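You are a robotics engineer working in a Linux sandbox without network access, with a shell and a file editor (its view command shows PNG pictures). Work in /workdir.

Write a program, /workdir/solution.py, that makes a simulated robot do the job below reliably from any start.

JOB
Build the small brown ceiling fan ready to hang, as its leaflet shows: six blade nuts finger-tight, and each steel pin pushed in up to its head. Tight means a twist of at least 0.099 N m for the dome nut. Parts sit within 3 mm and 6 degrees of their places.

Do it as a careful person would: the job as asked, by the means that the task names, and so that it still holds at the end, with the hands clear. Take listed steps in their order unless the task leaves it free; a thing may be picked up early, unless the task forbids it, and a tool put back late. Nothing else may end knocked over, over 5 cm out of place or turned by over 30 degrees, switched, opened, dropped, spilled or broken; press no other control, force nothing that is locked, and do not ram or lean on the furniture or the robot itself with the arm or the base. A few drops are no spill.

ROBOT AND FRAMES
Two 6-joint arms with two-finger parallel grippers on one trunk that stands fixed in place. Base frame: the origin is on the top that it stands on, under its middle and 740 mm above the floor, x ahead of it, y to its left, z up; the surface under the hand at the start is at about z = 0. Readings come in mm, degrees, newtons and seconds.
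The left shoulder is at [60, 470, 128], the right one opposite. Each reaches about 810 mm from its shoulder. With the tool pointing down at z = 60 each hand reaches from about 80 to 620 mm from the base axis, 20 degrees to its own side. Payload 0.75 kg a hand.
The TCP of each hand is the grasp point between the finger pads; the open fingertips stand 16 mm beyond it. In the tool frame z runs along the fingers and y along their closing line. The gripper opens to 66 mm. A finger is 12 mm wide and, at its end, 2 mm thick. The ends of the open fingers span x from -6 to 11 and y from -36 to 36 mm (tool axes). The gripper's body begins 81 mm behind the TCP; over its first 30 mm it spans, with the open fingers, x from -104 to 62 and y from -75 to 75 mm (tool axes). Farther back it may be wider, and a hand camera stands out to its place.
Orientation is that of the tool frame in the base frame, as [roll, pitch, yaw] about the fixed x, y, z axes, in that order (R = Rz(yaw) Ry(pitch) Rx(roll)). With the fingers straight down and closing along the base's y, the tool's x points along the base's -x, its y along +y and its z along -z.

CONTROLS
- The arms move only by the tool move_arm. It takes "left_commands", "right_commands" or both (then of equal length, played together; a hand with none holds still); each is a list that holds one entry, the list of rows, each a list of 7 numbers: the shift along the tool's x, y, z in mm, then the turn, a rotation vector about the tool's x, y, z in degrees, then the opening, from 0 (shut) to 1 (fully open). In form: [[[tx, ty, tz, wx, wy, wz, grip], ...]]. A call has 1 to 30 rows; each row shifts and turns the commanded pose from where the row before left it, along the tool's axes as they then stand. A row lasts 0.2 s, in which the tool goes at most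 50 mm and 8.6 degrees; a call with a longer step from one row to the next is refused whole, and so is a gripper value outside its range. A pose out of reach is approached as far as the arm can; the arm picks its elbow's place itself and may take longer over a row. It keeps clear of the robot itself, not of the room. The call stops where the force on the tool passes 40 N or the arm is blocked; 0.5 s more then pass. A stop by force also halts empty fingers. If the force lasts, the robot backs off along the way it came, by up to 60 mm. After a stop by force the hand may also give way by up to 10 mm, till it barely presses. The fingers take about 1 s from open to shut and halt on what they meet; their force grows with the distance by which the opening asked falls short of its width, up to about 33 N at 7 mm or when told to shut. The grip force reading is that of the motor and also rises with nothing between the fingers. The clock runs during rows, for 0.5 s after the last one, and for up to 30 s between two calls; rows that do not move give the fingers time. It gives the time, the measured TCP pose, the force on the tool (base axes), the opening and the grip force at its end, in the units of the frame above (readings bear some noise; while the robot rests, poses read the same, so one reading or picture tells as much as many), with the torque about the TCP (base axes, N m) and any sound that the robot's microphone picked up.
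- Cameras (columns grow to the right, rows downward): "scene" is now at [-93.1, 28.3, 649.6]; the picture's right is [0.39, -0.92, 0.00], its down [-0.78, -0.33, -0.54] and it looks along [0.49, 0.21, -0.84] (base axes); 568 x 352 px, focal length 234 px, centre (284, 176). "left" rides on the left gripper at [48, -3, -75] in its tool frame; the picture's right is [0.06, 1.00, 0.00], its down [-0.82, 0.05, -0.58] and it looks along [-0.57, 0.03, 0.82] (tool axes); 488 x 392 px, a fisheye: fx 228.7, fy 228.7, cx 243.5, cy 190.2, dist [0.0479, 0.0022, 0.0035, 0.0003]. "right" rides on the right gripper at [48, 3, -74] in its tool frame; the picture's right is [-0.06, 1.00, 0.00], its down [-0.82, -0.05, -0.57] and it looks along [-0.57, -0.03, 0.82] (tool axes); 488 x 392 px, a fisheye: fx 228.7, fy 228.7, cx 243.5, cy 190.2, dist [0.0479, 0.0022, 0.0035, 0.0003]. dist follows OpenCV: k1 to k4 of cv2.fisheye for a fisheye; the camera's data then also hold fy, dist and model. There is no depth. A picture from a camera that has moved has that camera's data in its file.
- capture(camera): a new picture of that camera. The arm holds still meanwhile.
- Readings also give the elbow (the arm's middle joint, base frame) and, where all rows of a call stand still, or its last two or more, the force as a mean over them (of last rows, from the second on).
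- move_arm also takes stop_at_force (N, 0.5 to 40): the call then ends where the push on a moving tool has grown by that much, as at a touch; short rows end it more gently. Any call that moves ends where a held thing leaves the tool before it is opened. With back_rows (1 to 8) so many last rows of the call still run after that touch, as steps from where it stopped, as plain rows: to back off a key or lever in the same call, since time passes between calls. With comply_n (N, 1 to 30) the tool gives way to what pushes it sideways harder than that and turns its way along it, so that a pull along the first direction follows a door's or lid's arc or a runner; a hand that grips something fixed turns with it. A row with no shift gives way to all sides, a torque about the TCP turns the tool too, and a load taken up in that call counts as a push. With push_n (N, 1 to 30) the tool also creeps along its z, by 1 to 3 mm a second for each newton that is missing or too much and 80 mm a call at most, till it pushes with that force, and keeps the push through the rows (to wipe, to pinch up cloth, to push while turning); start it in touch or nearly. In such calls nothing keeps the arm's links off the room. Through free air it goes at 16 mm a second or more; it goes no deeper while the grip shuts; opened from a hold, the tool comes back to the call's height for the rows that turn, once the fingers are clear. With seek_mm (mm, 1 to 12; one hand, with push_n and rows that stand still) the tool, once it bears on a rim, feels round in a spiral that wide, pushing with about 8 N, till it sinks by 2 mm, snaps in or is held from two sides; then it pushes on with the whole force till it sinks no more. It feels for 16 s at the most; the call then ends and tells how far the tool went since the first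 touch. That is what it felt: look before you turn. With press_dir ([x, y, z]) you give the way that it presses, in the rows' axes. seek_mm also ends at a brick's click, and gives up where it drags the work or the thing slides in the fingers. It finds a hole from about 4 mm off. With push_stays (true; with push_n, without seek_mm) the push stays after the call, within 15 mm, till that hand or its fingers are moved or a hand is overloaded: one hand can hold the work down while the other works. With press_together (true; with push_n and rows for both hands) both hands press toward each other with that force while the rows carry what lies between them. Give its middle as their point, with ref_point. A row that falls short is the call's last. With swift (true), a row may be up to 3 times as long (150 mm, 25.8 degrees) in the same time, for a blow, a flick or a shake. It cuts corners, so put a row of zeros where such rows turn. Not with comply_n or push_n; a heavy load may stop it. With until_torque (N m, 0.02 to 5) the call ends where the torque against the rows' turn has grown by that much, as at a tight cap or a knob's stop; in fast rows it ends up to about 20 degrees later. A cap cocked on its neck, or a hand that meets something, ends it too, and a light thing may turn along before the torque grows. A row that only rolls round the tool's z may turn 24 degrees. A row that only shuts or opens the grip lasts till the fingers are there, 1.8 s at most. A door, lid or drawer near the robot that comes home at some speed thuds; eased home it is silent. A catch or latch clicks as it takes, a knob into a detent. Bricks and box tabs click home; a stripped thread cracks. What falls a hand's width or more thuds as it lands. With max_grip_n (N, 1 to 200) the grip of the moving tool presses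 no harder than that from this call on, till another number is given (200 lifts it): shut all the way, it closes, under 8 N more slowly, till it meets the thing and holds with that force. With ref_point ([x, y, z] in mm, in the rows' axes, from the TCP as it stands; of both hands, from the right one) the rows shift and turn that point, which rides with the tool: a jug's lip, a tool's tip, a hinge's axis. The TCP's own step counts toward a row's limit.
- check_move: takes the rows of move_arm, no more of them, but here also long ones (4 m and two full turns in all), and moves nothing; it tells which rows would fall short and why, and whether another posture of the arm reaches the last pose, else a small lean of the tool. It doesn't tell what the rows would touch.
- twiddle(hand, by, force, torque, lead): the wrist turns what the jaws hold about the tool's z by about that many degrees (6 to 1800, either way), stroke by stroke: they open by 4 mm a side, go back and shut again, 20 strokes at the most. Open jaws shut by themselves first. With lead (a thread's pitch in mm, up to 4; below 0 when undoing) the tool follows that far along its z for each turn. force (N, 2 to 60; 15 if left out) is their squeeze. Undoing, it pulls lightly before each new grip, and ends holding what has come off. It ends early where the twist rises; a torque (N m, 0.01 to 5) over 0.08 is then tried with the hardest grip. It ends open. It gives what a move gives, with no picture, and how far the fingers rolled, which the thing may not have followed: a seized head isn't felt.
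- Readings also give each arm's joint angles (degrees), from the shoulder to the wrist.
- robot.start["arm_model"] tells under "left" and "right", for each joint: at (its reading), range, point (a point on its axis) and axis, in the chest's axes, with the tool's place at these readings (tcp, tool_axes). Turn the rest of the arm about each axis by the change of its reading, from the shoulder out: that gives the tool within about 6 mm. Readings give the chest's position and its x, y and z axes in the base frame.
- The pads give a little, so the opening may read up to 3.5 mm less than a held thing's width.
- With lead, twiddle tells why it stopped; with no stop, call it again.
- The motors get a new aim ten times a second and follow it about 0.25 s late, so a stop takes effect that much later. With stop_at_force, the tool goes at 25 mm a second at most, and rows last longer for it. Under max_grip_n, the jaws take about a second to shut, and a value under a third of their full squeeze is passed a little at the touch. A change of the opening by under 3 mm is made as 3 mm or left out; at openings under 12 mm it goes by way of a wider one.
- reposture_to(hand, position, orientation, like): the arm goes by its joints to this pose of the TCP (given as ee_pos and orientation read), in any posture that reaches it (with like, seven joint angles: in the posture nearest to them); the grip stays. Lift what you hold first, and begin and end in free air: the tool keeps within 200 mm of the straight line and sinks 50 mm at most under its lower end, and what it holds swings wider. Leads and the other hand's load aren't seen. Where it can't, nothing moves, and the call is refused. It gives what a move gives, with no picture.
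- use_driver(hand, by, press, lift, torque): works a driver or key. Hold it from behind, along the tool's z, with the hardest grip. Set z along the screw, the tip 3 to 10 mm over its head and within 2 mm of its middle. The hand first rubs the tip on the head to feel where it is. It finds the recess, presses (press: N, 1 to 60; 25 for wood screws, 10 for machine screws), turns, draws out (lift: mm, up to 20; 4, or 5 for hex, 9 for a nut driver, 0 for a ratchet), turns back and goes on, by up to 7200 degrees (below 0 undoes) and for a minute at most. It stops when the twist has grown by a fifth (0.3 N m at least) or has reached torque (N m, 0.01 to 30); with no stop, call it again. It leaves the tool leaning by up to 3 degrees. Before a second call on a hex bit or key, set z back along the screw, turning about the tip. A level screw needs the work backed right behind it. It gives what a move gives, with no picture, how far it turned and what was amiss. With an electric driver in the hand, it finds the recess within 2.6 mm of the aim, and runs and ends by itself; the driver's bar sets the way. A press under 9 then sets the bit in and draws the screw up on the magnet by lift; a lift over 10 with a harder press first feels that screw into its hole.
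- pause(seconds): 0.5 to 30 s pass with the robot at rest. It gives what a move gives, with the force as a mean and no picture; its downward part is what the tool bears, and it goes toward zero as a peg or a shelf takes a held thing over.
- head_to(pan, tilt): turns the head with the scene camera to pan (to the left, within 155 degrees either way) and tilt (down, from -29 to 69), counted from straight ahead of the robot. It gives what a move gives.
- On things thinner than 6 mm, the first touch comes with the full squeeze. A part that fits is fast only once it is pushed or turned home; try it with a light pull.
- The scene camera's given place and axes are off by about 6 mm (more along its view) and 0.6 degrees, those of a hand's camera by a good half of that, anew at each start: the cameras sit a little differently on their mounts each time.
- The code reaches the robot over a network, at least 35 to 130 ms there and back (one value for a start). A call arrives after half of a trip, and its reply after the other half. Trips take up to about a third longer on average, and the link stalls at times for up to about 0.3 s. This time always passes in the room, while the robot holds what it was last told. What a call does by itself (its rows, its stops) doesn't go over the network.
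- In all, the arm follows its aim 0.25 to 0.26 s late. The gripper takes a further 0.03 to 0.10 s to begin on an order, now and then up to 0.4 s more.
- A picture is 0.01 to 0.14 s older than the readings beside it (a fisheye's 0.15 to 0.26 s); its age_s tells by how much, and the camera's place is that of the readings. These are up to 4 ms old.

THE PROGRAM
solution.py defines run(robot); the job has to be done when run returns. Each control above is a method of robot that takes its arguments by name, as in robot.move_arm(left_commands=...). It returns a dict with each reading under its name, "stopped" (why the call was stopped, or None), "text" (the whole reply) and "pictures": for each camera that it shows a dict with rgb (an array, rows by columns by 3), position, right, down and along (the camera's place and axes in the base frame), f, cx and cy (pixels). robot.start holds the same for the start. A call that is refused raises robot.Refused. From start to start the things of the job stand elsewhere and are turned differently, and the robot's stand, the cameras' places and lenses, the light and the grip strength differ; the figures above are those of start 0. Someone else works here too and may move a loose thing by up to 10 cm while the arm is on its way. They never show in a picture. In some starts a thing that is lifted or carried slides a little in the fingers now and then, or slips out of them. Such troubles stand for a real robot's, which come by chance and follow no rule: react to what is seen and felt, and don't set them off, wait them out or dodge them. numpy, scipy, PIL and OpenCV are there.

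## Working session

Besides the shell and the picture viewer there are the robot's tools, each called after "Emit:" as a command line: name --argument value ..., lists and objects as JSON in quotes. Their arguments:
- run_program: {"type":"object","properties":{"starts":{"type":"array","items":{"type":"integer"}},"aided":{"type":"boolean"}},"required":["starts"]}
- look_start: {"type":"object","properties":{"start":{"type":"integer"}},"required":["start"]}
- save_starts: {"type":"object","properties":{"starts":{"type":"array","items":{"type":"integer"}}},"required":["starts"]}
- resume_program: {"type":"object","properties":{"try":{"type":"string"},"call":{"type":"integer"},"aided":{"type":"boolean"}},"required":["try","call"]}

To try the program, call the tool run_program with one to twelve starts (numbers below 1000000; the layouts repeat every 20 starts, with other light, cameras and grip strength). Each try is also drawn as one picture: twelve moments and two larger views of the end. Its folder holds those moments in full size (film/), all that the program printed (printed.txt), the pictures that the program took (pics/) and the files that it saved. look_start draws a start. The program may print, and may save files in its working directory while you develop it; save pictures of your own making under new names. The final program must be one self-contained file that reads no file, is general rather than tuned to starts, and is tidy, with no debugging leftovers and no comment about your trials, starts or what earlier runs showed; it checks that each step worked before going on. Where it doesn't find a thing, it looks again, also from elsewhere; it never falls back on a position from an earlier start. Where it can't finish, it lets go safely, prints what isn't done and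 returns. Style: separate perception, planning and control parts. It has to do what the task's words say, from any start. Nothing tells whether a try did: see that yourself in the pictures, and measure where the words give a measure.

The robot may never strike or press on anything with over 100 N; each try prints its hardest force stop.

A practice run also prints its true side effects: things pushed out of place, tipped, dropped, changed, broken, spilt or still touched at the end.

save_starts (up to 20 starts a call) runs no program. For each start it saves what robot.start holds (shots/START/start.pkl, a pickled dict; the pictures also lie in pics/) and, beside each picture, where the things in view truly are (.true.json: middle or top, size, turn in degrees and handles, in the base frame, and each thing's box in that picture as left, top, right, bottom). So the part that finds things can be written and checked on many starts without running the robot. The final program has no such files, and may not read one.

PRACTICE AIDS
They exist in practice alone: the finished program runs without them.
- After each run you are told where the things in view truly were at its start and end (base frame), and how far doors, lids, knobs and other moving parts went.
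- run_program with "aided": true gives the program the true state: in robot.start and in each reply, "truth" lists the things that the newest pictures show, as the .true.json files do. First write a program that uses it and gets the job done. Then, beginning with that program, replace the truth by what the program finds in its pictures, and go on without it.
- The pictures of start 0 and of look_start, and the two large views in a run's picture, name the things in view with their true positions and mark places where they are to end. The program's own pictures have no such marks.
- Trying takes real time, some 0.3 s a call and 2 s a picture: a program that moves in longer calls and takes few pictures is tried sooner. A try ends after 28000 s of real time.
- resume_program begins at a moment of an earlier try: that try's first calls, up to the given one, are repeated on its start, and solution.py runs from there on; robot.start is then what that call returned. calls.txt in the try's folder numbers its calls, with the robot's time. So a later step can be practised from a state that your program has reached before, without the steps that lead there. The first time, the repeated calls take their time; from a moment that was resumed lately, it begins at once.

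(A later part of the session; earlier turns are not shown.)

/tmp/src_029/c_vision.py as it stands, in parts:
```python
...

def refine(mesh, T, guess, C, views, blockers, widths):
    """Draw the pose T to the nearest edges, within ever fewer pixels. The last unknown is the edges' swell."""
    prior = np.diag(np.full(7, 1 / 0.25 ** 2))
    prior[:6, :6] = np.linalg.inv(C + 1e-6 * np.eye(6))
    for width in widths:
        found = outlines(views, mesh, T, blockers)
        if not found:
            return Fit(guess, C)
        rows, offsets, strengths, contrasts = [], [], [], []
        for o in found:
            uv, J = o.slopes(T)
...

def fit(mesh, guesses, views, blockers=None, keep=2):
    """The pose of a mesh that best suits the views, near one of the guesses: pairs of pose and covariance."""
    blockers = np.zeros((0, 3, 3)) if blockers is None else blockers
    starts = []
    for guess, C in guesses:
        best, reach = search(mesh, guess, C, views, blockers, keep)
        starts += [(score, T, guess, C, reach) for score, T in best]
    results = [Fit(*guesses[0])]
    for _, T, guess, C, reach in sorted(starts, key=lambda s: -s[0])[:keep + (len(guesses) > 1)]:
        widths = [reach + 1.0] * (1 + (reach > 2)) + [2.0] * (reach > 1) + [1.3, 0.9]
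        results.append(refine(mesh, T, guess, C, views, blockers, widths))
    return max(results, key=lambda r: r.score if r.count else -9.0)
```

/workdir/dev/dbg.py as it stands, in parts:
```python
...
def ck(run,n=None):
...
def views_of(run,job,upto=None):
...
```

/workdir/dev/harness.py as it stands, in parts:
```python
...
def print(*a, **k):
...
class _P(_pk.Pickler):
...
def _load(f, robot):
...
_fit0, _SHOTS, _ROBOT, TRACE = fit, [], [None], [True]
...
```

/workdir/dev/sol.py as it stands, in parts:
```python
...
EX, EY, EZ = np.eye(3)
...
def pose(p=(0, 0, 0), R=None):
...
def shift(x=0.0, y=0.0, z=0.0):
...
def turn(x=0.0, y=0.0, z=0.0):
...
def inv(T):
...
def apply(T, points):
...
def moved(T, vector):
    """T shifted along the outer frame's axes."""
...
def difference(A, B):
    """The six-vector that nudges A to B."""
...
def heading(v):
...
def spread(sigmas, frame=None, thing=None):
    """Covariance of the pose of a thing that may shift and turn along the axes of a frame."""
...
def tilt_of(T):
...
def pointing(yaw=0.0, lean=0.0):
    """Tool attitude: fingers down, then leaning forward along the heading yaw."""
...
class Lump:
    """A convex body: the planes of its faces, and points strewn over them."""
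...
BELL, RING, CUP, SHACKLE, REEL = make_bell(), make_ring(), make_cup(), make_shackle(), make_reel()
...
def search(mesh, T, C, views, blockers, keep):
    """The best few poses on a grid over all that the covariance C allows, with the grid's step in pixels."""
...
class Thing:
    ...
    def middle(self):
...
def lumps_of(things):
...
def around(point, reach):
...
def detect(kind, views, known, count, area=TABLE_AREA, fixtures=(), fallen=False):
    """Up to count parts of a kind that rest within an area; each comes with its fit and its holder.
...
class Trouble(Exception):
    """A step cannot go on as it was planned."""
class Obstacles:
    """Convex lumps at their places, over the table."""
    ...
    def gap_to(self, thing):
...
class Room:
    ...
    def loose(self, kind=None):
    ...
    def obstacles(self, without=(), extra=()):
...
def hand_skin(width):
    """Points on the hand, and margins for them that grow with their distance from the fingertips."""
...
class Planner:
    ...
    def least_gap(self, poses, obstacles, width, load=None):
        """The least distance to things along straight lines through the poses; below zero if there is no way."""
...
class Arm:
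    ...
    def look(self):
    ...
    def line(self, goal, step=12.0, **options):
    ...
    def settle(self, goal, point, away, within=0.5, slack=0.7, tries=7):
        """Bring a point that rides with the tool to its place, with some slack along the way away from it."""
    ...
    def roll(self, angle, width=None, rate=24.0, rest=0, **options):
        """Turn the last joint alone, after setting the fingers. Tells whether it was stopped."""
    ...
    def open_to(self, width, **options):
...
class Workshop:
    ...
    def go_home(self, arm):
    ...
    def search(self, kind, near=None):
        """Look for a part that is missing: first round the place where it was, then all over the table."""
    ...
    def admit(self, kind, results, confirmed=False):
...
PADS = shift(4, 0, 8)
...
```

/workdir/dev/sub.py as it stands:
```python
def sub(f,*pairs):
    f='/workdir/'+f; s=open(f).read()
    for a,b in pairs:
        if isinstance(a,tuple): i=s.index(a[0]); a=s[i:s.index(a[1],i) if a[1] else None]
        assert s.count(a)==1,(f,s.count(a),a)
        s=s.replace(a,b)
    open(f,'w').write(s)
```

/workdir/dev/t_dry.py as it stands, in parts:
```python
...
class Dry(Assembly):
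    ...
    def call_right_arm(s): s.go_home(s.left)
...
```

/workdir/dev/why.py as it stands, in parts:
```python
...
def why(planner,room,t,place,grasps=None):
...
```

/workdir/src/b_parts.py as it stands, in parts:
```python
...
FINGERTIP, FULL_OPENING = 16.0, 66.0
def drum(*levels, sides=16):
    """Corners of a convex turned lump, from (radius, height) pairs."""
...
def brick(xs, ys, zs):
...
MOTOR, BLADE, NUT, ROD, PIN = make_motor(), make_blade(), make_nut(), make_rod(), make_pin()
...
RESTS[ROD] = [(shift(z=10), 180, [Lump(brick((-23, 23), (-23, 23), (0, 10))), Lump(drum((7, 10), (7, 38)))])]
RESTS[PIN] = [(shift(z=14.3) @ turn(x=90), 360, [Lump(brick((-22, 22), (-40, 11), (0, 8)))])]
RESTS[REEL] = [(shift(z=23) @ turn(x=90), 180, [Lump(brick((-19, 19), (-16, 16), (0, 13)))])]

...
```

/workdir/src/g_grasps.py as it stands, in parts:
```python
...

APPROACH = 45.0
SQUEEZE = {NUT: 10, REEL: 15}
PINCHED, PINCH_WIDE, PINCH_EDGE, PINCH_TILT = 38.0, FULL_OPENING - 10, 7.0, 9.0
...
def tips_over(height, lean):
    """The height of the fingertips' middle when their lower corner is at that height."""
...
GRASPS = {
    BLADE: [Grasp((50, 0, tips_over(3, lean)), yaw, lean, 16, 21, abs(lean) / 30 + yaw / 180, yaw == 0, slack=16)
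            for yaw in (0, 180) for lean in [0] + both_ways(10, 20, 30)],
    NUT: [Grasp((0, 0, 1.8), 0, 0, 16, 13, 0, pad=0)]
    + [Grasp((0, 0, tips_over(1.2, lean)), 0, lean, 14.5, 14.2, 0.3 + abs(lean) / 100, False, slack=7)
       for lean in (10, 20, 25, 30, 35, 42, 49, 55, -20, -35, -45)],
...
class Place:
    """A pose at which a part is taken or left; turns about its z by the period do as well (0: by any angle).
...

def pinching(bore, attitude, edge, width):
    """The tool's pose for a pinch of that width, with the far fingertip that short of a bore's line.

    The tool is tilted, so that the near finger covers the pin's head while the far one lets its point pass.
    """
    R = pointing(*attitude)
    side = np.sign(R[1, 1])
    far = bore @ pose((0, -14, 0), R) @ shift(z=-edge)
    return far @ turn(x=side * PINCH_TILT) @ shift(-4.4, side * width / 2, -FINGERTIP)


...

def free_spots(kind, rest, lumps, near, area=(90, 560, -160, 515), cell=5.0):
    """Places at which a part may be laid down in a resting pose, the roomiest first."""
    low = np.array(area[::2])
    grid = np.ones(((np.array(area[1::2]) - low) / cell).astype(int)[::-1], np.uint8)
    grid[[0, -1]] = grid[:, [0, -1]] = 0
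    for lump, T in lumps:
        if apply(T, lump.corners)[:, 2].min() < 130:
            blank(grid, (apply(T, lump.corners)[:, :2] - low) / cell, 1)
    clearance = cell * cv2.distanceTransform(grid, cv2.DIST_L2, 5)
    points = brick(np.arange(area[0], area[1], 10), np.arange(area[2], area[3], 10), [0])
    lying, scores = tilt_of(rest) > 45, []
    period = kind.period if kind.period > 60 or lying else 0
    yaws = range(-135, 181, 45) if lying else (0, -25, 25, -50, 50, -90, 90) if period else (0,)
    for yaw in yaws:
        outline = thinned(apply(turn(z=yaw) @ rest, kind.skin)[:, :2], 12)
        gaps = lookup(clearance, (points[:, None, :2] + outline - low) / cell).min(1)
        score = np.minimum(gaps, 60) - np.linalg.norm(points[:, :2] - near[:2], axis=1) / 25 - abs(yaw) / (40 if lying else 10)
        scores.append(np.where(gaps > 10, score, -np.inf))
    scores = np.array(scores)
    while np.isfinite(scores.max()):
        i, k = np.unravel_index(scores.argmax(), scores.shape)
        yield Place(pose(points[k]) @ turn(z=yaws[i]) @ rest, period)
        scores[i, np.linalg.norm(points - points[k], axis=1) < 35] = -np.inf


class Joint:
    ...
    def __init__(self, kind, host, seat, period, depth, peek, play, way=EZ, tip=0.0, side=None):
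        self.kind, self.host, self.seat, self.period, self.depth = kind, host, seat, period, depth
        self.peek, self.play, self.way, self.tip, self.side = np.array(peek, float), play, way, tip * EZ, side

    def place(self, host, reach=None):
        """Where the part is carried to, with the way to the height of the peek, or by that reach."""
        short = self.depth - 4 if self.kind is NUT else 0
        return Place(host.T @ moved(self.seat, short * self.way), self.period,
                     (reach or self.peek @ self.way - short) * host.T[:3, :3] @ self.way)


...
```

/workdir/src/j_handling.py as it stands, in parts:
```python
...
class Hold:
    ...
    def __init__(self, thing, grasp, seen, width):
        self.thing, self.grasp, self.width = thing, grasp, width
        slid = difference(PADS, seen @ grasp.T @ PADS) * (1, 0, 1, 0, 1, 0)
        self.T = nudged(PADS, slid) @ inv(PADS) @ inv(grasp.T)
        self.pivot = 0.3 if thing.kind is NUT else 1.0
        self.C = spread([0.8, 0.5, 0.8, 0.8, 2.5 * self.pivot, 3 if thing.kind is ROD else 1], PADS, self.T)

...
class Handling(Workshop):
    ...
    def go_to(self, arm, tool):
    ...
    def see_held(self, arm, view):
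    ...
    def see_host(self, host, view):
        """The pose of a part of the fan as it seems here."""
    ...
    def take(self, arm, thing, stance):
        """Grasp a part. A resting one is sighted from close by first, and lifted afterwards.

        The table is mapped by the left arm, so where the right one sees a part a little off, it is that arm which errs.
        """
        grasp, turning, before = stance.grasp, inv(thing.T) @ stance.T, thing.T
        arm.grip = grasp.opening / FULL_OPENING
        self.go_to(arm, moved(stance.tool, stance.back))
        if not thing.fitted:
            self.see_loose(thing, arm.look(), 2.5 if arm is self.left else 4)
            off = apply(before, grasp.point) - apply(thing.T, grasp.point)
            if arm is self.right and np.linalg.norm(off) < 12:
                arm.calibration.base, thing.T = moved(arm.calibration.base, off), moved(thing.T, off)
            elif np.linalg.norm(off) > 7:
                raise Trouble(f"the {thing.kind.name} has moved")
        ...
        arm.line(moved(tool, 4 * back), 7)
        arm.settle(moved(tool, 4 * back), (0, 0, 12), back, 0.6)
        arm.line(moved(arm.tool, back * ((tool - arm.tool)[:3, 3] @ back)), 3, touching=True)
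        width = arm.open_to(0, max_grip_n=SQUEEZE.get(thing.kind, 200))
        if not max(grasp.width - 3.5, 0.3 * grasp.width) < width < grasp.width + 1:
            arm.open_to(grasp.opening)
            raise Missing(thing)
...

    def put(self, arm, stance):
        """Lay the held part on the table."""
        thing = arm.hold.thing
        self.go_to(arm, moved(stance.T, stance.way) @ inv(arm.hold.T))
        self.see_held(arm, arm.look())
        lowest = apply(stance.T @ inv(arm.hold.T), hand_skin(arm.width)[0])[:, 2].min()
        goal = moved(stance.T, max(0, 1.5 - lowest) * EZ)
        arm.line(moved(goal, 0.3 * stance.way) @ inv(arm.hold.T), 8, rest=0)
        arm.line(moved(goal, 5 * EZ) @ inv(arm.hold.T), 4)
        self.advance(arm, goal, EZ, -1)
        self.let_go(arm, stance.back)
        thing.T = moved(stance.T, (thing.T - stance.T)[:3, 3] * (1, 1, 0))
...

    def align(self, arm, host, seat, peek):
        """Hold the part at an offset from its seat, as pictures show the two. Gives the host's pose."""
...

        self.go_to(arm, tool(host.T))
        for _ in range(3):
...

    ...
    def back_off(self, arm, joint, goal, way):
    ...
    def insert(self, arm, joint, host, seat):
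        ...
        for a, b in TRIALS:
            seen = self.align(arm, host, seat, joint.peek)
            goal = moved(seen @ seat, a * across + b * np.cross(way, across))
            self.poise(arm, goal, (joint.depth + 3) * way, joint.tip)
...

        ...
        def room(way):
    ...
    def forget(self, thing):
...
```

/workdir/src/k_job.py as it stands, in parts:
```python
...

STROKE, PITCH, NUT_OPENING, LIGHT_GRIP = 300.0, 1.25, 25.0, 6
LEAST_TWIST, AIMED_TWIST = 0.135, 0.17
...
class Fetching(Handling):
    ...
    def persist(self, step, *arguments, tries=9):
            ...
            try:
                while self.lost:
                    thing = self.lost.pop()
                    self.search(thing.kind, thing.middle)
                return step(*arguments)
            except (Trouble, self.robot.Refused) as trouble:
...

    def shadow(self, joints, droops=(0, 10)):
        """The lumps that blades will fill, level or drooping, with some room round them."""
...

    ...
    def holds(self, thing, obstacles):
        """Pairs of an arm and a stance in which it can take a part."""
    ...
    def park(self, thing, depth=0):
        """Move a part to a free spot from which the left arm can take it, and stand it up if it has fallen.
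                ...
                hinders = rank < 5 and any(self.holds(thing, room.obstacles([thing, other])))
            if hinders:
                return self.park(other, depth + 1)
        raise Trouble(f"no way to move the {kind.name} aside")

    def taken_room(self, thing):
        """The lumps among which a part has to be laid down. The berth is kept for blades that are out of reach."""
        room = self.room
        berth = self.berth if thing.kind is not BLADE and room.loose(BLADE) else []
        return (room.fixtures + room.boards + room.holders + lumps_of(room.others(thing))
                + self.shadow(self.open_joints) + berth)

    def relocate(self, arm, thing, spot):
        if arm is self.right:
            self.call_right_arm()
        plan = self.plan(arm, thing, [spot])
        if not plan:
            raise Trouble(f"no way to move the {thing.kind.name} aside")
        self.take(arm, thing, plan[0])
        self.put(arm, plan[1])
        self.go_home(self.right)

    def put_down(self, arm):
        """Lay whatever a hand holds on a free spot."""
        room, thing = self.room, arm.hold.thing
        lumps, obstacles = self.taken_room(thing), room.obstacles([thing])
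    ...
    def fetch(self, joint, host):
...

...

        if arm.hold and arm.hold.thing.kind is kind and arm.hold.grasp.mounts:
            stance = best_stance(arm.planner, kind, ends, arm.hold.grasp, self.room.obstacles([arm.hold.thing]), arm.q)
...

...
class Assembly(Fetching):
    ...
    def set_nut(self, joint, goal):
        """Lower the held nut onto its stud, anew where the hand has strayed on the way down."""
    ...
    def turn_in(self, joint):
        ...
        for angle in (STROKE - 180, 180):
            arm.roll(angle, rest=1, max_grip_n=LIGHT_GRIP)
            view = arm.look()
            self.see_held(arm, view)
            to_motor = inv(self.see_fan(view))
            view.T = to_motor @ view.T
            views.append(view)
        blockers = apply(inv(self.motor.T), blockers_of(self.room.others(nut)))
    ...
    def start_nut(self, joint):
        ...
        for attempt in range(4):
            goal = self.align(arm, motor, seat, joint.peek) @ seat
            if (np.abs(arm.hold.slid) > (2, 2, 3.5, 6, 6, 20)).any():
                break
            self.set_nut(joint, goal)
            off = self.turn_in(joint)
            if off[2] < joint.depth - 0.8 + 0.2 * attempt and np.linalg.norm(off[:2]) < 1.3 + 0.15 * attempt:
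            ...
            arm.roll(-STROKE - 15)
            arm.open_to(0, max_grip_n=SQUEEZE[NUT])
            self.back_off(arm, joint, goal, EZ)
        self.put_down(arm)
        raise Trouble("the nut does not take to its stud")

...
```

View /workdir/view/a.png

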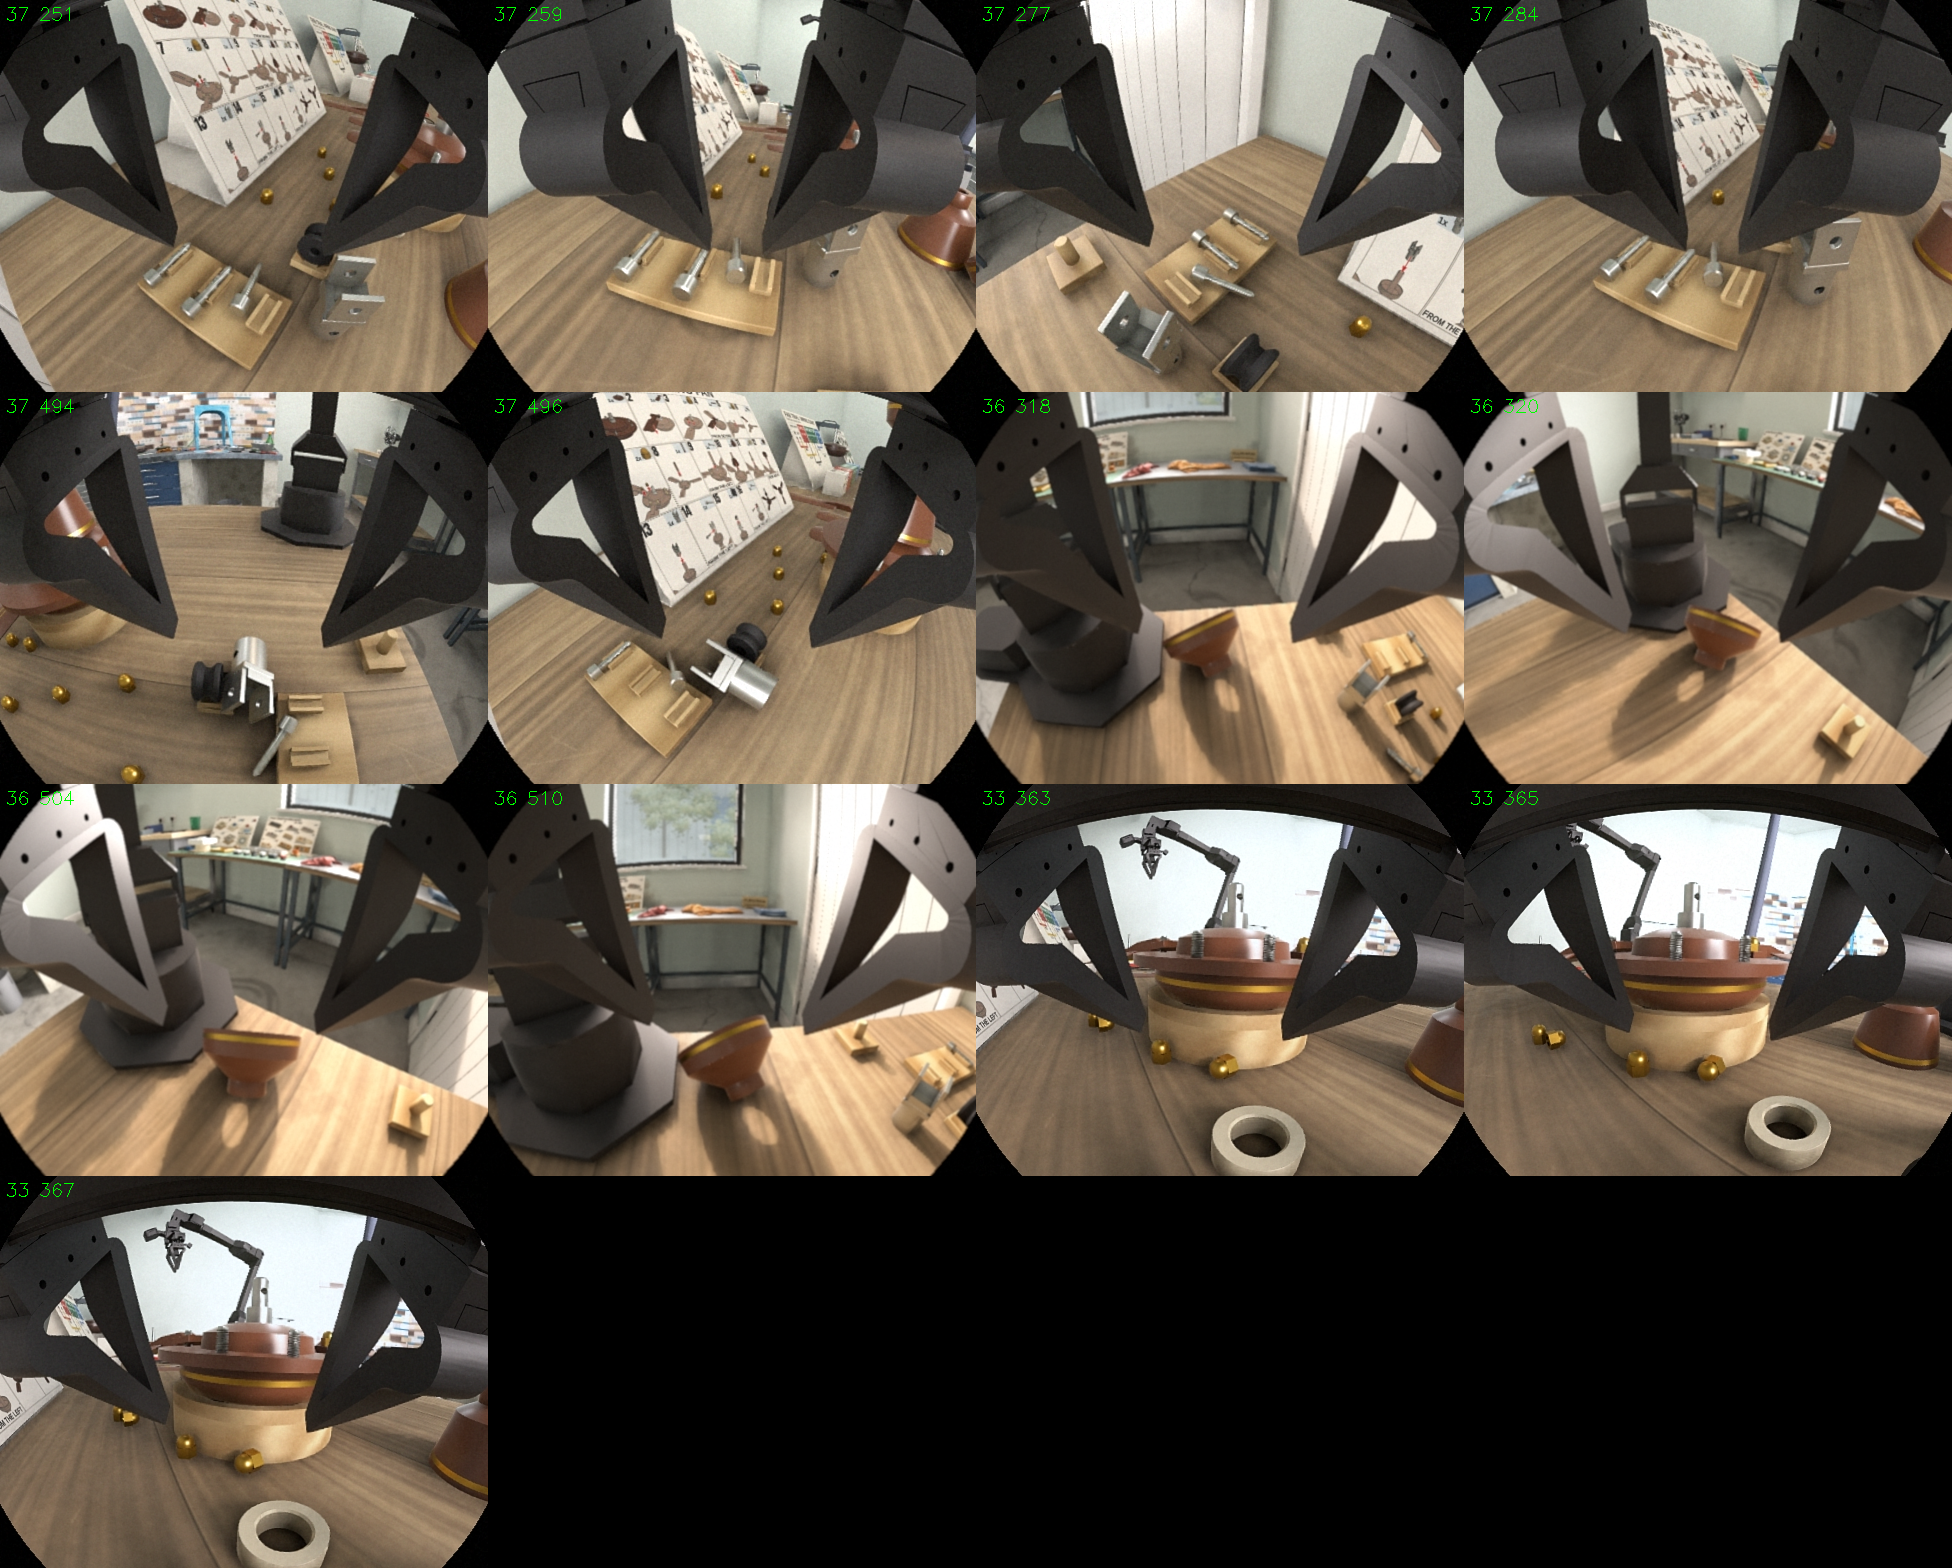

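```bash
cd /workdir; cp -r src /tmp/src_030; python - <<'E'
exec(open('dev/sub.py').read())
sub('src/b_parts.py',("""RESTS[PIN] = [(shift(z=14.3) @ turn(x=90), 360, [Lump(brick((-22, 22), (-40, 11), (0, 8)))])]""",
"""RESTS[PIN] = [(shift(z=14.3) @ turn(x=90), 360,
               [Lump(brick((-22, 22), (-40, 11), (0, 8))), Lump(brick((-6.5, 6.5), (-31, -6), (8, 14.5)))])]"""))
sub('src/j_handling.py',
("""        self.thing, self.grasp, self.width = thing, grasp, width
""","""        self.thing, self.grasp, self.width, self.mounts = thing, grasp, width, grasp.mounts
"""),
(("    def put(self, arm, stance):","        arm.line(moved(goal, 0.3 * stance.way)"),'''    def put(self, arm, stance):
        """Lay the held part on the table; squarely even if it has slid in the fingers, where the hand has the room."""
        thing = arm.hold.thing
        self.go_to(arm, moved(stance.tool, stance.way))
        self.see_held(arm, arm.look())
        tool = stance.T @ inv(arm.hold.T)
        if arm.planner.least_gap([moved(tool, stance.way), tool], self.room.obstacles([thing]), arm.width) < -1.5:
            tool = stance.tool
        lowest = min(apply(tool, hand_skin(arm.width)[0])[:, 2].min() - 1.5, apply(tool, arm.hold.skin)[:, 2].min())
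        goal = moved(tool @ arm.hold.T, -lowest * EZ)
'''),
(("    def align(self, arm, host, seat, peek):","        self.go_to(arm, tool(host.T))"),'''    def align(self, arm, joint, host, seat):
        """Hold the part at the joint's peek, as pictures show it and its host. Gives the host's pose."""
        hold = arm.hold

        def tool(T):
            return T @ pose(joint.peek) @ seat @ inv(hold.T)

        def make_sure():
            last = host.T @ moved(seat, joint.short * joint.way) @ inv(hold.T)
            gap = arm.planner.least_gap([last], self.room.obstacles([hold.thing]), arm.width)
            if gap < -4 or joint.kind is NUT and (np.abs(hold.slid) > (2, 2, 3.5, 6, 6, 20)).any():
                hold.mounts = False
                raise Trouble(f"the {joint.kind.name} has slid in the fingers")

        make_sure()
'''),
("""            self.see_held(arm, view)
            seen = self.see_host(host, view)
""","""            self.see_held(arm, view)
            make_sure()
            seen = self.see_host(host, view)
"""),
("""            seen = self.align(arm, host, seat, joint.peek)
            goal = moved(seen""","""            seen = self.align(arm, joint, host, seat)
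            goal = moved(seen"""),
("""            seen = self.align(arm, host, seat, joint.peek)
            bore =""","""            seen = self.align(arm, joint, host, seat)
            bore ="""),
("""        arm.line(moved(arm.tool, back * ((tool - arm.tool)[:3, 3] @ back)), 3, touching=True)
""","""        arm.line(moved(arm.tool, back * ((tool - arm.tool)[:3, 3] @ back)), 3, touching=True)
        if thing.kind is NUT and grasp.mounts and abs(difference(tool, arm.tool)[0]) > 0.8:
            arm.settle(moved(tool, 0.7 * back), (0, 0, 12), back, 0.6, tries=3)
"""))
sub('src/g_grasps.py',
("""        self.peek, self.play, self.way, self.tip, self.side = np.array(peek, float), play, way, tip * EZ, side
""","""        self.peek, self.play, self.way, self.tip, self.side = np.array(peek, float), play, way, tip * EZ, side
        self.short = depth - 4 if kind is NUT else 0
"""),
("""        \"\"\"Where the part is carried to, with the way to the height of the peek, or by that reach.\"\"\"
        short = self.depth - 4 if self.kind is NUT else 0
        return Place(host.T @ moved(self.seat, short * self.way), self.period,
                     (reach or self.peek @ self.way - short) * host.T[:3, :3] @ self.way)
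""","""        \"\"\"Where the part is carried to, with the way to the height of the peek, or by that reach.\"\"\"
        return Place(host.T @ moved(self.seat, self.short * self.way), self.period,
                     (reach or self.peek @ self.way - self.short) * host.T[:3, :3] @ self.way)
"""),
("def pinching(bore, attitude, edge, width):",'''def plan_shove(planner, thing, obstacles, length=60.0):
    """How the shut fingertips can push a part into the open: the tool's first pose and its way, or None."""
    skin, itself, options = apply(thing.T, thing.kind.skin), Obstacles(lumps_of([thing])), []
    for way in drum((1, 0), sides=24):
        gaps = [obstacles.gap(skin + s * way, np.zeros(len(skin)), 40, False) for s in np.linspace(0, length, 9)]
        if min(gaps) > min(gaps[0] - 1, 2) and inside(thing.middle + length * way, LAYING_AREA):
            options.append((gaps[-1], way))
    for _, way in sorted(options, key=lambda option: -option[0]):
        for lean, yaw, behind in itertools.product((0, 20, 35, 50), range(0, 360, 30), (6, 12)):
            tips = thing.middle - way * (((thing.middle - skin) @ way).max() + behind)
            tips[2] = tips_over(max(skin[:, 2].min(), 0) + 0.2 * np.ptp(skin[:, 2]), lean) + 1
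            tool = pose(tips, pointing(heading(way) + yaw, lean)) @ shift(-4, 0, -FINGERTIP)
            path = [tool @ shift(z=-APPROACH), tool, moved(tool, (length + behind) * way)]
            if (planner.least_gap(path[:2], itself, 0) > 0
                    and planner.least_gap(path + [path[2] @ shift(z=-APPROACH)], obstacles, 0) > 0):
                return tool, (length + behind) * way
    return None


def pinching(bore, attitude, edge, width):'''),
("def free_spots(kind, rest, lumps, near, area=(90, 560, -160, 515), cell=5.0):",'''def inside(point, area):
    return area[0] < point[0] < area[1] and area[2] < point[1] < area[3]


def free_spots(kind, rest, lumps, near, area=LAYING_AREA, cell=5.0):'''),
("APPROACH = 45.0\n","APPROACH, LAYING_AREA = 45.0, (90, 560, -160, 515)\n"))
sub('src/k_job.py',
("""            if hinders:
                return self.park(other, depth + 1)
        raise Trouble(f"no way to move the {kind.name} aside")
""",'''            if hinders:
                return self.park(other, depth + 1)
        self.shove(thing)

    def shove(self, thing):
        """Push a part that no grasp helps with into the open, and look where it has got to."""
        for arm in (self.left, self.right):
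            plan = plan_shove(arm.planner, thing, self.room.obstacles([thing]))
            if plan:
                break
        else:
            raise Trouble(f"no way to move the {thing.kind.name} aside")
        tool, way = plan
        if arm is self.right:
            self.call_right_arm()
        arm.open_to(0)
        self.go_to(arm, tool @ shift(z=-APPROACH))
        arm.line(tool, 6)
        arm.line(moved(tool, way), 4, touching=True, stop_at_force=12)
        thing.T = moved(thing.T, 0.9 * (arm.tool - tool)[:3, 3] * (1, 1, 0))
        arm.line(arm.tool @ shift(z=-APPROACH), 8, touching=True)
        self.forget(thing)
        self.find_lost()
'''),
("""                while self.lost:
                    thing = self.lost.pop()
                    self.search(thing.kind, thing.middle)
""","""                self.find_lost()
"""),
("""    def shadow(self, joints, droops=(0, 10)):""","""    def find_lost(self):
        while self.lost:
            thing = self.lost.pop()
            self.search(thing.kind, thing.middle)
        self.go_home(self.right)

    def shadow(self, joints, droops=(0, 10)):"""),
("arm.hold.thing.kind is kind and arm.hold.grasp.mounts:","arm.hold.thing.kind is kind and arm.hold.mounts:"),
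("""            goal = self.align(arm, motor, seat, joint.peek) @ seat
            if (np.abs(arm.hold.slid) > (2, 2, 3.5, 6, 6, 20)).any():
                break
            self.set_nut(joint, goal)
""","""            arm.open_to(0, max_grip_n=FIRM_GRIP)
            goal = self.align(arm, joint, motor, seat) @ seat
            self.set_nut(joint, goal)
"""),
("""            arm.open_to(0, max_grip_n=SQUEEZE[NUT])
            self.back_off(arm, joint, goal, EZ)
        self.put_down(arm)
""","""            self.back_off(arm, joint, goal, EZ)
        arm.hold.mounts = False
"""),
("            arm.roll(angle, rest=1, max_grip_n=LIGHT_GRIP)","            arm.roll(angle, rest=1)"),
("STROKE, PITCH, NUT_OPENING, LIGHT_GRIP = 300.0, 1.25, 25.0, 6","STROKE, PITCH, NUT_OPENING, LIGHT_GRIP, FIRM_GRIP = 300.0, 1.25, 25.0, 6, 24"),
)
E
cat dev/t_dry.py; grep -n "def inside\|inside =" src/*.py
```

```text
exec(open('/workdir/dev/dbg.py').read())
exec(open('/workdir/dev/why.py').read())
import builtins; print=builtins.print
def lean(T): return angle_between(T[:3,2],-EZ)
class Dry(Assembly):
    def move(s,arm,q,extra=()):
        obstacles = s.room.obstacles([arm.hold and arm.hold.thing], extra)
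        arm.width=arm.hold.width if arm.hold else arm.grip*66
        r=arm.planner.route(arm.q,q,obstacles,arm.width,arm.hold and arm.hold.skin); arm.q=q
    def take(s,arm,thing,stance):
        g=stance.grasp; arm.grip=g.opening/66; s.go_to(arm,moved(stance.tool,stance.back)); thing.T=stance.T
        arm.hold=Hold(thing,g,inv(g.T),g.width); arm.q=arm.planner.posture(moved(stance.tool,stance.way))
        s.out.append('%s:%s(%d,%d)l%d/h%d c%.1f'%(arm.side[0],thing.kind.name[:4],*thing.middle[:2],lean(stance.tool),heading(-stance.tool[:3,0]),stance.cost+g.cost))
    def put(s,arm,stance):
        s.go_to(arm,moved(stance.tool,stance.way)); arm.hold.thing.T=stance.T; s.out.append('->put(%d,%d)'%tuple(arm.hold.thing.middle[:2])); arm.hold=None
        arm.q=arm.planner.posture(moved(stance.tool,stance.back))
    def call_right_arm(s): s.go_home(s.left)
    def find_holes(s,rod): rod.T=shift(*rod.T[:3,3])
    def mount(s,joint):
        arm,host=s.left,s.host_of(joint); seat=s.fetch(joint,host); thing=arm.hold.thing
        s.go_to(arm,host.T@pose(joint.peek)@seat@inv(arm.hold.T)); tool=host.T@seat@inv(arm.hold.T)
        s.out.append('->l%d/h%d q%s\n   '%(lean(tool),heading(-tool[:3,0]),arm.planner.posture(tool).round().astype(int)) if joint.kind is not NUT else ';')
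        arm.hold=None; s.seat(joint,thing); arm.q=arm.planner.posture(tool@shift(z=-APPROACH))
        if joint.kind is PIN: s.out.append('pinch %s'%(pinch_attitude(arm.planner,host.T@shift(z=joint.seat[2,3]),s.room.obstacles([thing])),))
        elif joint.side:
            arm.look=int; arm.width=arm.grip*66; tg=apply(host.T @ joint.seat, (0, 0, 12)); ok=s.look_at(arm,tg,130,ranked(*joint.side)); s.out.append('see %s l%d/h%d d%d\n   '%(ok,lean(arm.tool),heading(-arm.tool[:3,0]),np.linalg.norm((arm.tool@arm.calibration.mount())[:3,3]-tg)))
    def screw_on(s,joint):
        if joint not in s.seated: s.mount(joint)
    def survey(s): pass
    def check_blade(s,j): pass
    def check_pins(s,*a): pass
    def persist(s,step,*a,**k): return step(*a)
def dry(run,verbose=True):
    job=ck(run); job.__class__=Dry; job.out=[]; job.open_joints=[j for j,_ in BLADE_JOINTS]; t0=time.process_time()
    try: job.build(); res='OK'
    except Trouble as e: res='FAIL '+str(e)
    print(run,res,'berth',job.berth[0][1][:2,3],round(heading(job.berth[0][1][:3,0])),'cpu %.0f'%(time.process_time()-t0),'parks',[job.out[i-1].split('l')[0] if 0 else job.out[i-1][:6] for i,o in enumerate(job.out) if 'put' in o])
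    if verbose: print('   ',' '.join(job.out))
    return job
if __name__=='__main__':
    for s in sys.argv[2:]: dry(s if '_' in s else ('025' if int(s)>9 or s=='4' else '024')+'_start'+s,sys.argv[1]=='v')
src/c_vision.py:184:        inside = view.shows(points)
src/e_scene.py:95:            inside = self.mean(kind.paint, apply(turn(z=yaw) @ rest, kind.core))
src/g_grasps.py:191:def inside(point, area):
src/j_handling.py:264:                inside = joint.depth - left - sway
```

```bash
cd /workdir; export OPENBLAS_NUM_THREADS=1; sed -i 's/def inside(point, area)/def lies_in(point, area)/; s/and inside(thing.middle/and lies_in(thing.middle/' src/g_grasps.py; python - <<'E'
exec(open('dev/sub.py').read())
sub('src/k_job.py',("""            self.search(thing.kind, thing.middle)
        self.go_home(self.right)
""","""            self.search(thing.kind, thing.middle)
            self.go_home(self.right)
"""))
E
cat > /tmp/a.py <<'E'
__name__='x'
exec(open('/workdir/dev/t_dry.py').read())
for run,c,ns,kind,p,old in (('030_start33',338,(363,365,367),NUT,(389,227,6),(383,242)),('030_start37',471,(491,494,496,498),SHACKLE,(416,359,20),(392,379)),('030_start36',300,(502,504,507,510),CUP,(207,447,28),(222,448))):
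    job=ck(run,c); room=job.room
    V=[v for v in views_of(run,job,max(ns)) if v.n>=min(ns)]
    room.things.remove(min(room.loose(kind),key=lambda t:np.linalg.norm(t.middle[:2]-old)))
    f=detect(kind,V,room.things,1,around(p,15+1.3*kind.radius),room.fixtures,True)
    t=job.admit(kind,f)[0]; print(run,t.middle,tilt_of(t.T),heading(t.T[:3,2]),f[0].support,f[0].count)
    ob=room.obstacles([t]); print(' gap',ob.gap_to(t),'holds',len(list(job.holds(t,ob))))
    t0=time.process_time(); pl=plan_shove(job.left.planner,t,ob); print(' shove',pl and (pl[0][:3,3],lean(pl[0]),heading(-pl[0][:3,0]),pl[1]),time.process_time()-t0)
    _P(open('/tmp/case_%s.pkl'%run,'wb')).dump(job)
    if kind is NUT: why(job.left.planner,room,t,Place(t.T,15),GRASPS[NUT][-2:])
E
python /tmp/a.py 2>&1 | cut -c1-1500
```

```text
030_start33 [390.21 227.55   6.5 ] 89.99999999999999 14.784383142634653 0.8937458982786326 259
 gap 1.3393985875530348 holds 0
 shove (array([403.63, 222.47,  22.38]), 34.999999999999986, -135.0, array([-46.67,  46.67,   0.  ])) 0.7065607719999996
nut (0, 0, 7.5) lean 90 ['h105: table -111.0', 'h-75: table -30.7', 'h-75: table -2.8', 'h-75: motor -6.1|shackle -2.4|motor -5.9|motor -6.3', 'h-75: motor -8.7|motor -1.2|motor -7.4|motor -5.9', 'h-75: motor -15.4|motor -5.1|motor -12.8|motor -6.1', 'h-75: motor -22.2|motor -5.7|motor -19.1|motor -5.7', 'h105: motor -28.1|motor -11.1|motor -24.3|motor -6.5', 'h105: motor -32.8,blade -9.1|motor -17.0,blade -4.2|motor -29.6,blade -6.8|motor -11.9', 'h105: motor -34.3,blade -5.9|motor -25.0,blade -11.1|motor -33.5,blade -9.4|motor -15.4,blade -8.5', 'h105: table -38.7', 'h105: table -76.6']
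nut (0, 0, 7.5) lean 90 ['h105: table -57.3', 'h-75: table -76.6', 'h-75: table -38.7', 'h-75: motor -3.3,shackle -14.0|shackle -4.7|motor -3.2,shackle -14.0|motor -6.3,shackle -10.4', 'h-75: motor -6.7,shackle -14.0|ok|motor -8.1,shackle -9.6|motor -5.9', 'h-75: motor -11.4|motor -4.6|motor -9.2|motor -6.4', 'h-75: motor -19.4|motor -5.7|motor -16.3|motor -5.7', 'h105: motor -24.9|motor -10.4|motor -22.3|motor -6.1', 'h105: motor -30.6,blade -7.6|motor -16.4|motor -27.4,blade -3.9|motor -8.8', 'h105: motor -33.4,blade -8.5|motor -24.7,blade -7.2|motor -32.8,blade -4.0|motor -15.0,blade -5.4', 'h105: table -2.8', 'h105: table -30.7']
030_start37 [415.9  357.85  19.  ] 85.67885258562653 0.40036258217226134 0.8298444893197562 765
 gap -5.658426900461052 holds 0
 shove (array([460.48, 359.33,  27.13]), 19.999999999999993, -120.00000000000001, array([-72.,   0.,   0.])) 0.22453054100000003
030_start36 [207.87 446.28  28.42] 53.71936816618493 116.98406495624401 0.7298013701478924 926
 gap -6.110956871455187 holds 1
 shove None 0.5003226569999981
```

```bash
cd /workdir; export OPENBLAS_NUM_THREADS=1; cat > /tmp/a.py <<'E'
__name__='x'
exec(open('/workdir/dev/t_dry.py').read())
job=_load('/tmp/case_030_start36.pkl',None); room=job.room; t=room.loose(CUP)[0]; ob=room.obstacles([t])
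for a,s in job.holds(t,ob): print(a.side,s.grasp.point,lean(s.grasp.T),lean(s.tool),s.tool[:3,3],s.cost)
job.__class__=Dry; job.out=[]; job.open_joints=[]
job.shove=lambda t: print('shove')
job.park(t); print(job.out)
why(job.left.planner,room,t,Place(t.T,15))
E
python /tmp/a.py 2>&1 | cut -c1-400
cat > /tmp/b.py <<'E'
import re
exec(open('/workdir/dev/dbg.py').read())
src=open('/workdir/src/c_vision.py').read(); body=src[src.index('def refine'):src.index('def fit(')]
TRACE[0]=False
for run,c,ns in (('030_start32',76,(86,90,93)),('030_start32',76,(119,123)),('030_start30',198,None),('030_start33',67,None),('030_start34',107,None),('030_start31',158,None)):
    job=ck(run,c); L=open(f'/workdir/runs/{run}/log.txt').read()
    if ns is None: ns=[n for n in map(int,re.findall(r'#(\d+) see_held ',L)) if n>c][:2]
    V={v.n:v for v in views_of(run,job,max(ns))}
    for sw in (0.25,0.6,1.5):
        exec(body.replace('1 / 0.25 ** 2','1 / %f ** 2'%sw)); out=[]
        for n in ns:
            v=V[n]; g=GRASPS[NUT][0]; T=v.tool@inv(g.T)@shift(z=1.5)
            f=fit(NUT.mesh,[(T,spread([3,0.5,3,0.8,0.8,3],PADS,inv(g.T)))],[v])
            out.append(difference(PADS,inv(v.tool)@f.T@g.T@PADS)[[0,2]])
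        _bi.print(run,sw,*out)
E
python /tmp/b.py
```

```text
left (np.int64(8), -42, 44) 54.99999999999999 7.003321281705752 [233.57 488.28  43.1 ] 2.332221519753046
['l:cup (207,446)l7/h121 c2.6', '->put(210,310)']
cup canopy (np.int64(8), -42, 44) lean 35 ['h45: ok|ok|ok|ok', 'h60: ok|ok|ok|ok', 'h75: ok|ok|ok|ok', 'h90: ok|ok|ok|ok', 'h105: ok|rod -9.0|ok|ok', 'h120: unreach|ok|unreach|ok', 'h135: unreach|unreach|unreach|unreach', 'h150: unreach|unreach|unreach|unreach', 'h165: ok|ok|ok|ok', 'h180: ok|ok|ok|ok', 'h-165: ok|ok|ok|ok', 'h-150: ok|ok|ok|ok', 'h-135: ok|ok|ok|ok', 'h-120: unreach|ok|unreach|ok
cup canopy (np.int64(8), -42, 44) lean 45 ['h45: ok|ok|ok|ok', 'h60: ok|ok|ok|ok', 'h75: motor -1.8|ok|motor -1.8|ok', 'h90: motor -7.4|ok|motor -2.9|ok', 'h105: motor -7.4,rod -11.6,bell canopy -15.6,trim ring -19.4|rod -32.4,bell canopy -7.0,trim ring -2.3|motor -2.9,rod -11.6,bell canopy -11.1,trim ring -19.4|rod -11.6', 'h120: unreach|unreach|unreach|unreach', 'h135: unreach|unreach|unreach|un
cup canopy (np.int64(8), -42, 44) lean 55 ['h45: ok|ok|ok|ok', 'h60: motor -2.1|ok|ok|ok', 'h75: motor -6.2,bell canopy -5.0|motor -0.6,bell canopy -8.6|motor -6.2,bell canopy -3.8|ok', 'h90: motor -6.8,bell canopy -5.1|motor -3.1,pin -3.4,bell canopy -15.5|motor -10.3,bell canopy -1.2|ok', 'h105: motor -18.9,rod -29.3,pin -4.7,bell canopy -36.2,trim ring -37.1|motor -12.9,rod -28.9,pin -0.9,bell 
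cup canopy (np.int64(-8), -42, 44) lean 40 ['h-135: shackle -6.1|ok|shackle -1.6|ok', 'h-120: ok|ok|ok|ok', 'h-105: ok|ok|ok|ok', 'h-90: unreach|ok|unreach|ok', 'h-75: unreach|unreach|unreach|unreach', 'h-60: unreach|unreach|unreach|unreach', 'h-45: unreach|unreach|unreach|unreach', 'h-30: unreach|unreach|unreach|unreach', 'h-15: unreach|unreach|unreach|unreach', 'h-0: unreach|unreach|unreach|unre
cup canopy (np.int64(8), 42, 44) lean 35 ['h45: ok|ok|ok|ok', 'h60: ok|ok|ok|ok', 'h75: ok|ok|ok|ok', 'h90: ok|ok|ok|ok', 'h105: unreach|unreach|unreach|unreach', 'h120: unreach|unreach|unreach|unreach', 'h135: unreach|unreach|unreach|unreach', 'h150: ok|rod -4.9|ok|ok', 'h165: ok|ok|ok|ok', 'h180: ok|ok|ok|ok', 'h-165: ok|ok|ok|ok', 'h-150: ok|ok|ok|ok', 'h-135: ok|ok|ok|ok', 'h-120: ok|ok|ok|ok'
cup canopy (np.int64(8), 42, 44) lean 45 ['h45: ok|ok|ok|ok', 'h60: ok|ok|ok|ok', 'h75: ok|ok|ok|ok', 'h90: ok|ok|ok|ok', 'h105: unreach|unreach|unreach|unreach', 'h120: unreach|unreach|unreach|unreach', 'h135: unreach|unreach|unreach|unreach', 'h150: motor -7.4,rod -7.2,bell canopy -14.0,trim ring -15.0|rod -22.5,bell canopy -7.8,trim ring -0.1|motor -2.9,rod -7.2,bell canopy -11.1,trim ring -15.
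cup canopy (np.int64(8), 42, 44) lean 55 ['h45: ok|ok|ok|ok', 'h60: ok|ok|ok|ok', 'h75: ok|ok|ok|ok', 'h90: unreach|ok|unreach|ok', 'h105: unreach|unreach|unreach|unreach', 'h120: unreach|unreach|unreach|unreach', 'h135: unreach|unreach|unreach|unreach', 'h150: motor -17.7,rod -24.1,pin -11.9,bell canopy -27.0,trim ring -28.0|motor -12.2,rod -15.8,pin -2.4,bell canopy -18.1,trim ring -23.7|motor -
cup canopy (np.int64(-8), 42, 44) lean 40 ['h-135: ok|ok|ok|ok', 'h-120: unreach|ok|unreach|ok', 'h-105: unreach|unreach|unreach|unreach', 'h-90: unreach|unreach|unreach|unreach', 'h-75: unreach|unreach|unreach|unreach', 'h-60: unreach|unreach|unreach|unreach', 'h-45: unreach|unreach|unreach|unreach', 'h-30: unreach|unreach|unreach|unreach', 'h-15: unreach|unreach|unreach|unreach', 'h-0: ok|ok|ok|
cup canopy (0, 42, 41) lean 0 ['h0: ok|ok|ok|ok', 'h0: ok|ok|ok|ok', 'h0: ok|ok|ok|ok', 'h0: ok|ok|ok|ok', 'h0: ok|ok|ok|ok', 'h0: unreach|unreach|unreach|unreach', 'h0: ok|ok|ok|ok', 'h0: ok|ok|ok|ok', 'h0: ok|ok|ok|ok', 'h0: ok|ok|ok|ok', 'h0: ok|ok|ok|ok', 'h0: ok|ok|ok|ok', 'h0: ok|ok|ok|ok', 'h0: ok|ok|ok|ok', 'h0: ok|ok|ok|ok', 'h0: ok|ok|ok|ok', 'h0: ok|ok|ok|ok', 'h0: ok|ok|ok|ok', 'h0: ok
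030_start32 0.25 [ 2.53 -2.15] [ 3.18 -3.24] [ 3.16 -3.3 ]
030_start32 0.6 [ 2.59 -2.25] [ 3.6  -3.95] [ 3.83 -4.57]
030_start32 1.5 [ 2.98 -2.96] [ 3.85 -4.47] [ 4.02 -4.95]
030_start32 0.25 [ 0.68 -4.58] [ 1.18 -5.52]
030_start32 0.6 [ 1.3  -5.63] [ 1.61 -6.26]
030_start32 1.5 [ 1.35 -5.76] [ 1.28 -5.76]
030_start30 0.25 [ 0.18 -1.91] [ 0.44 -2.03]
030_start30 0.6 [-1.29  0.65] [-0.99  0.38]
030_start30 1.5 [-1.31  0.63] [-1.27  0.86]
030_start33 0.25 [-0.88 -1.7 ] [-0.32 -0.75]
030_start33 0.6 [-2.31  0.99] [-1.6   1.63]
030_start33 1.5 [-2.73  1.65] [-2.23  2.85]
030_start34 0.25 [ 1.28 -2.81] [ 0.35 -1.02]
030_start34 0.6 [-0.27 -0.08] [-0.94  1.35]
030_start34 1.5 [-0.63  0.56] [-1.09  1.66]
030_start31 0.25 [-2.51 -0.75] [-1.83 -1.01]
030_start31 0.6 [-3.56  1.06] [-2.9   0.85]
030_start31 1.5 [-3.73  1.33] [-3.95  2.69]
```

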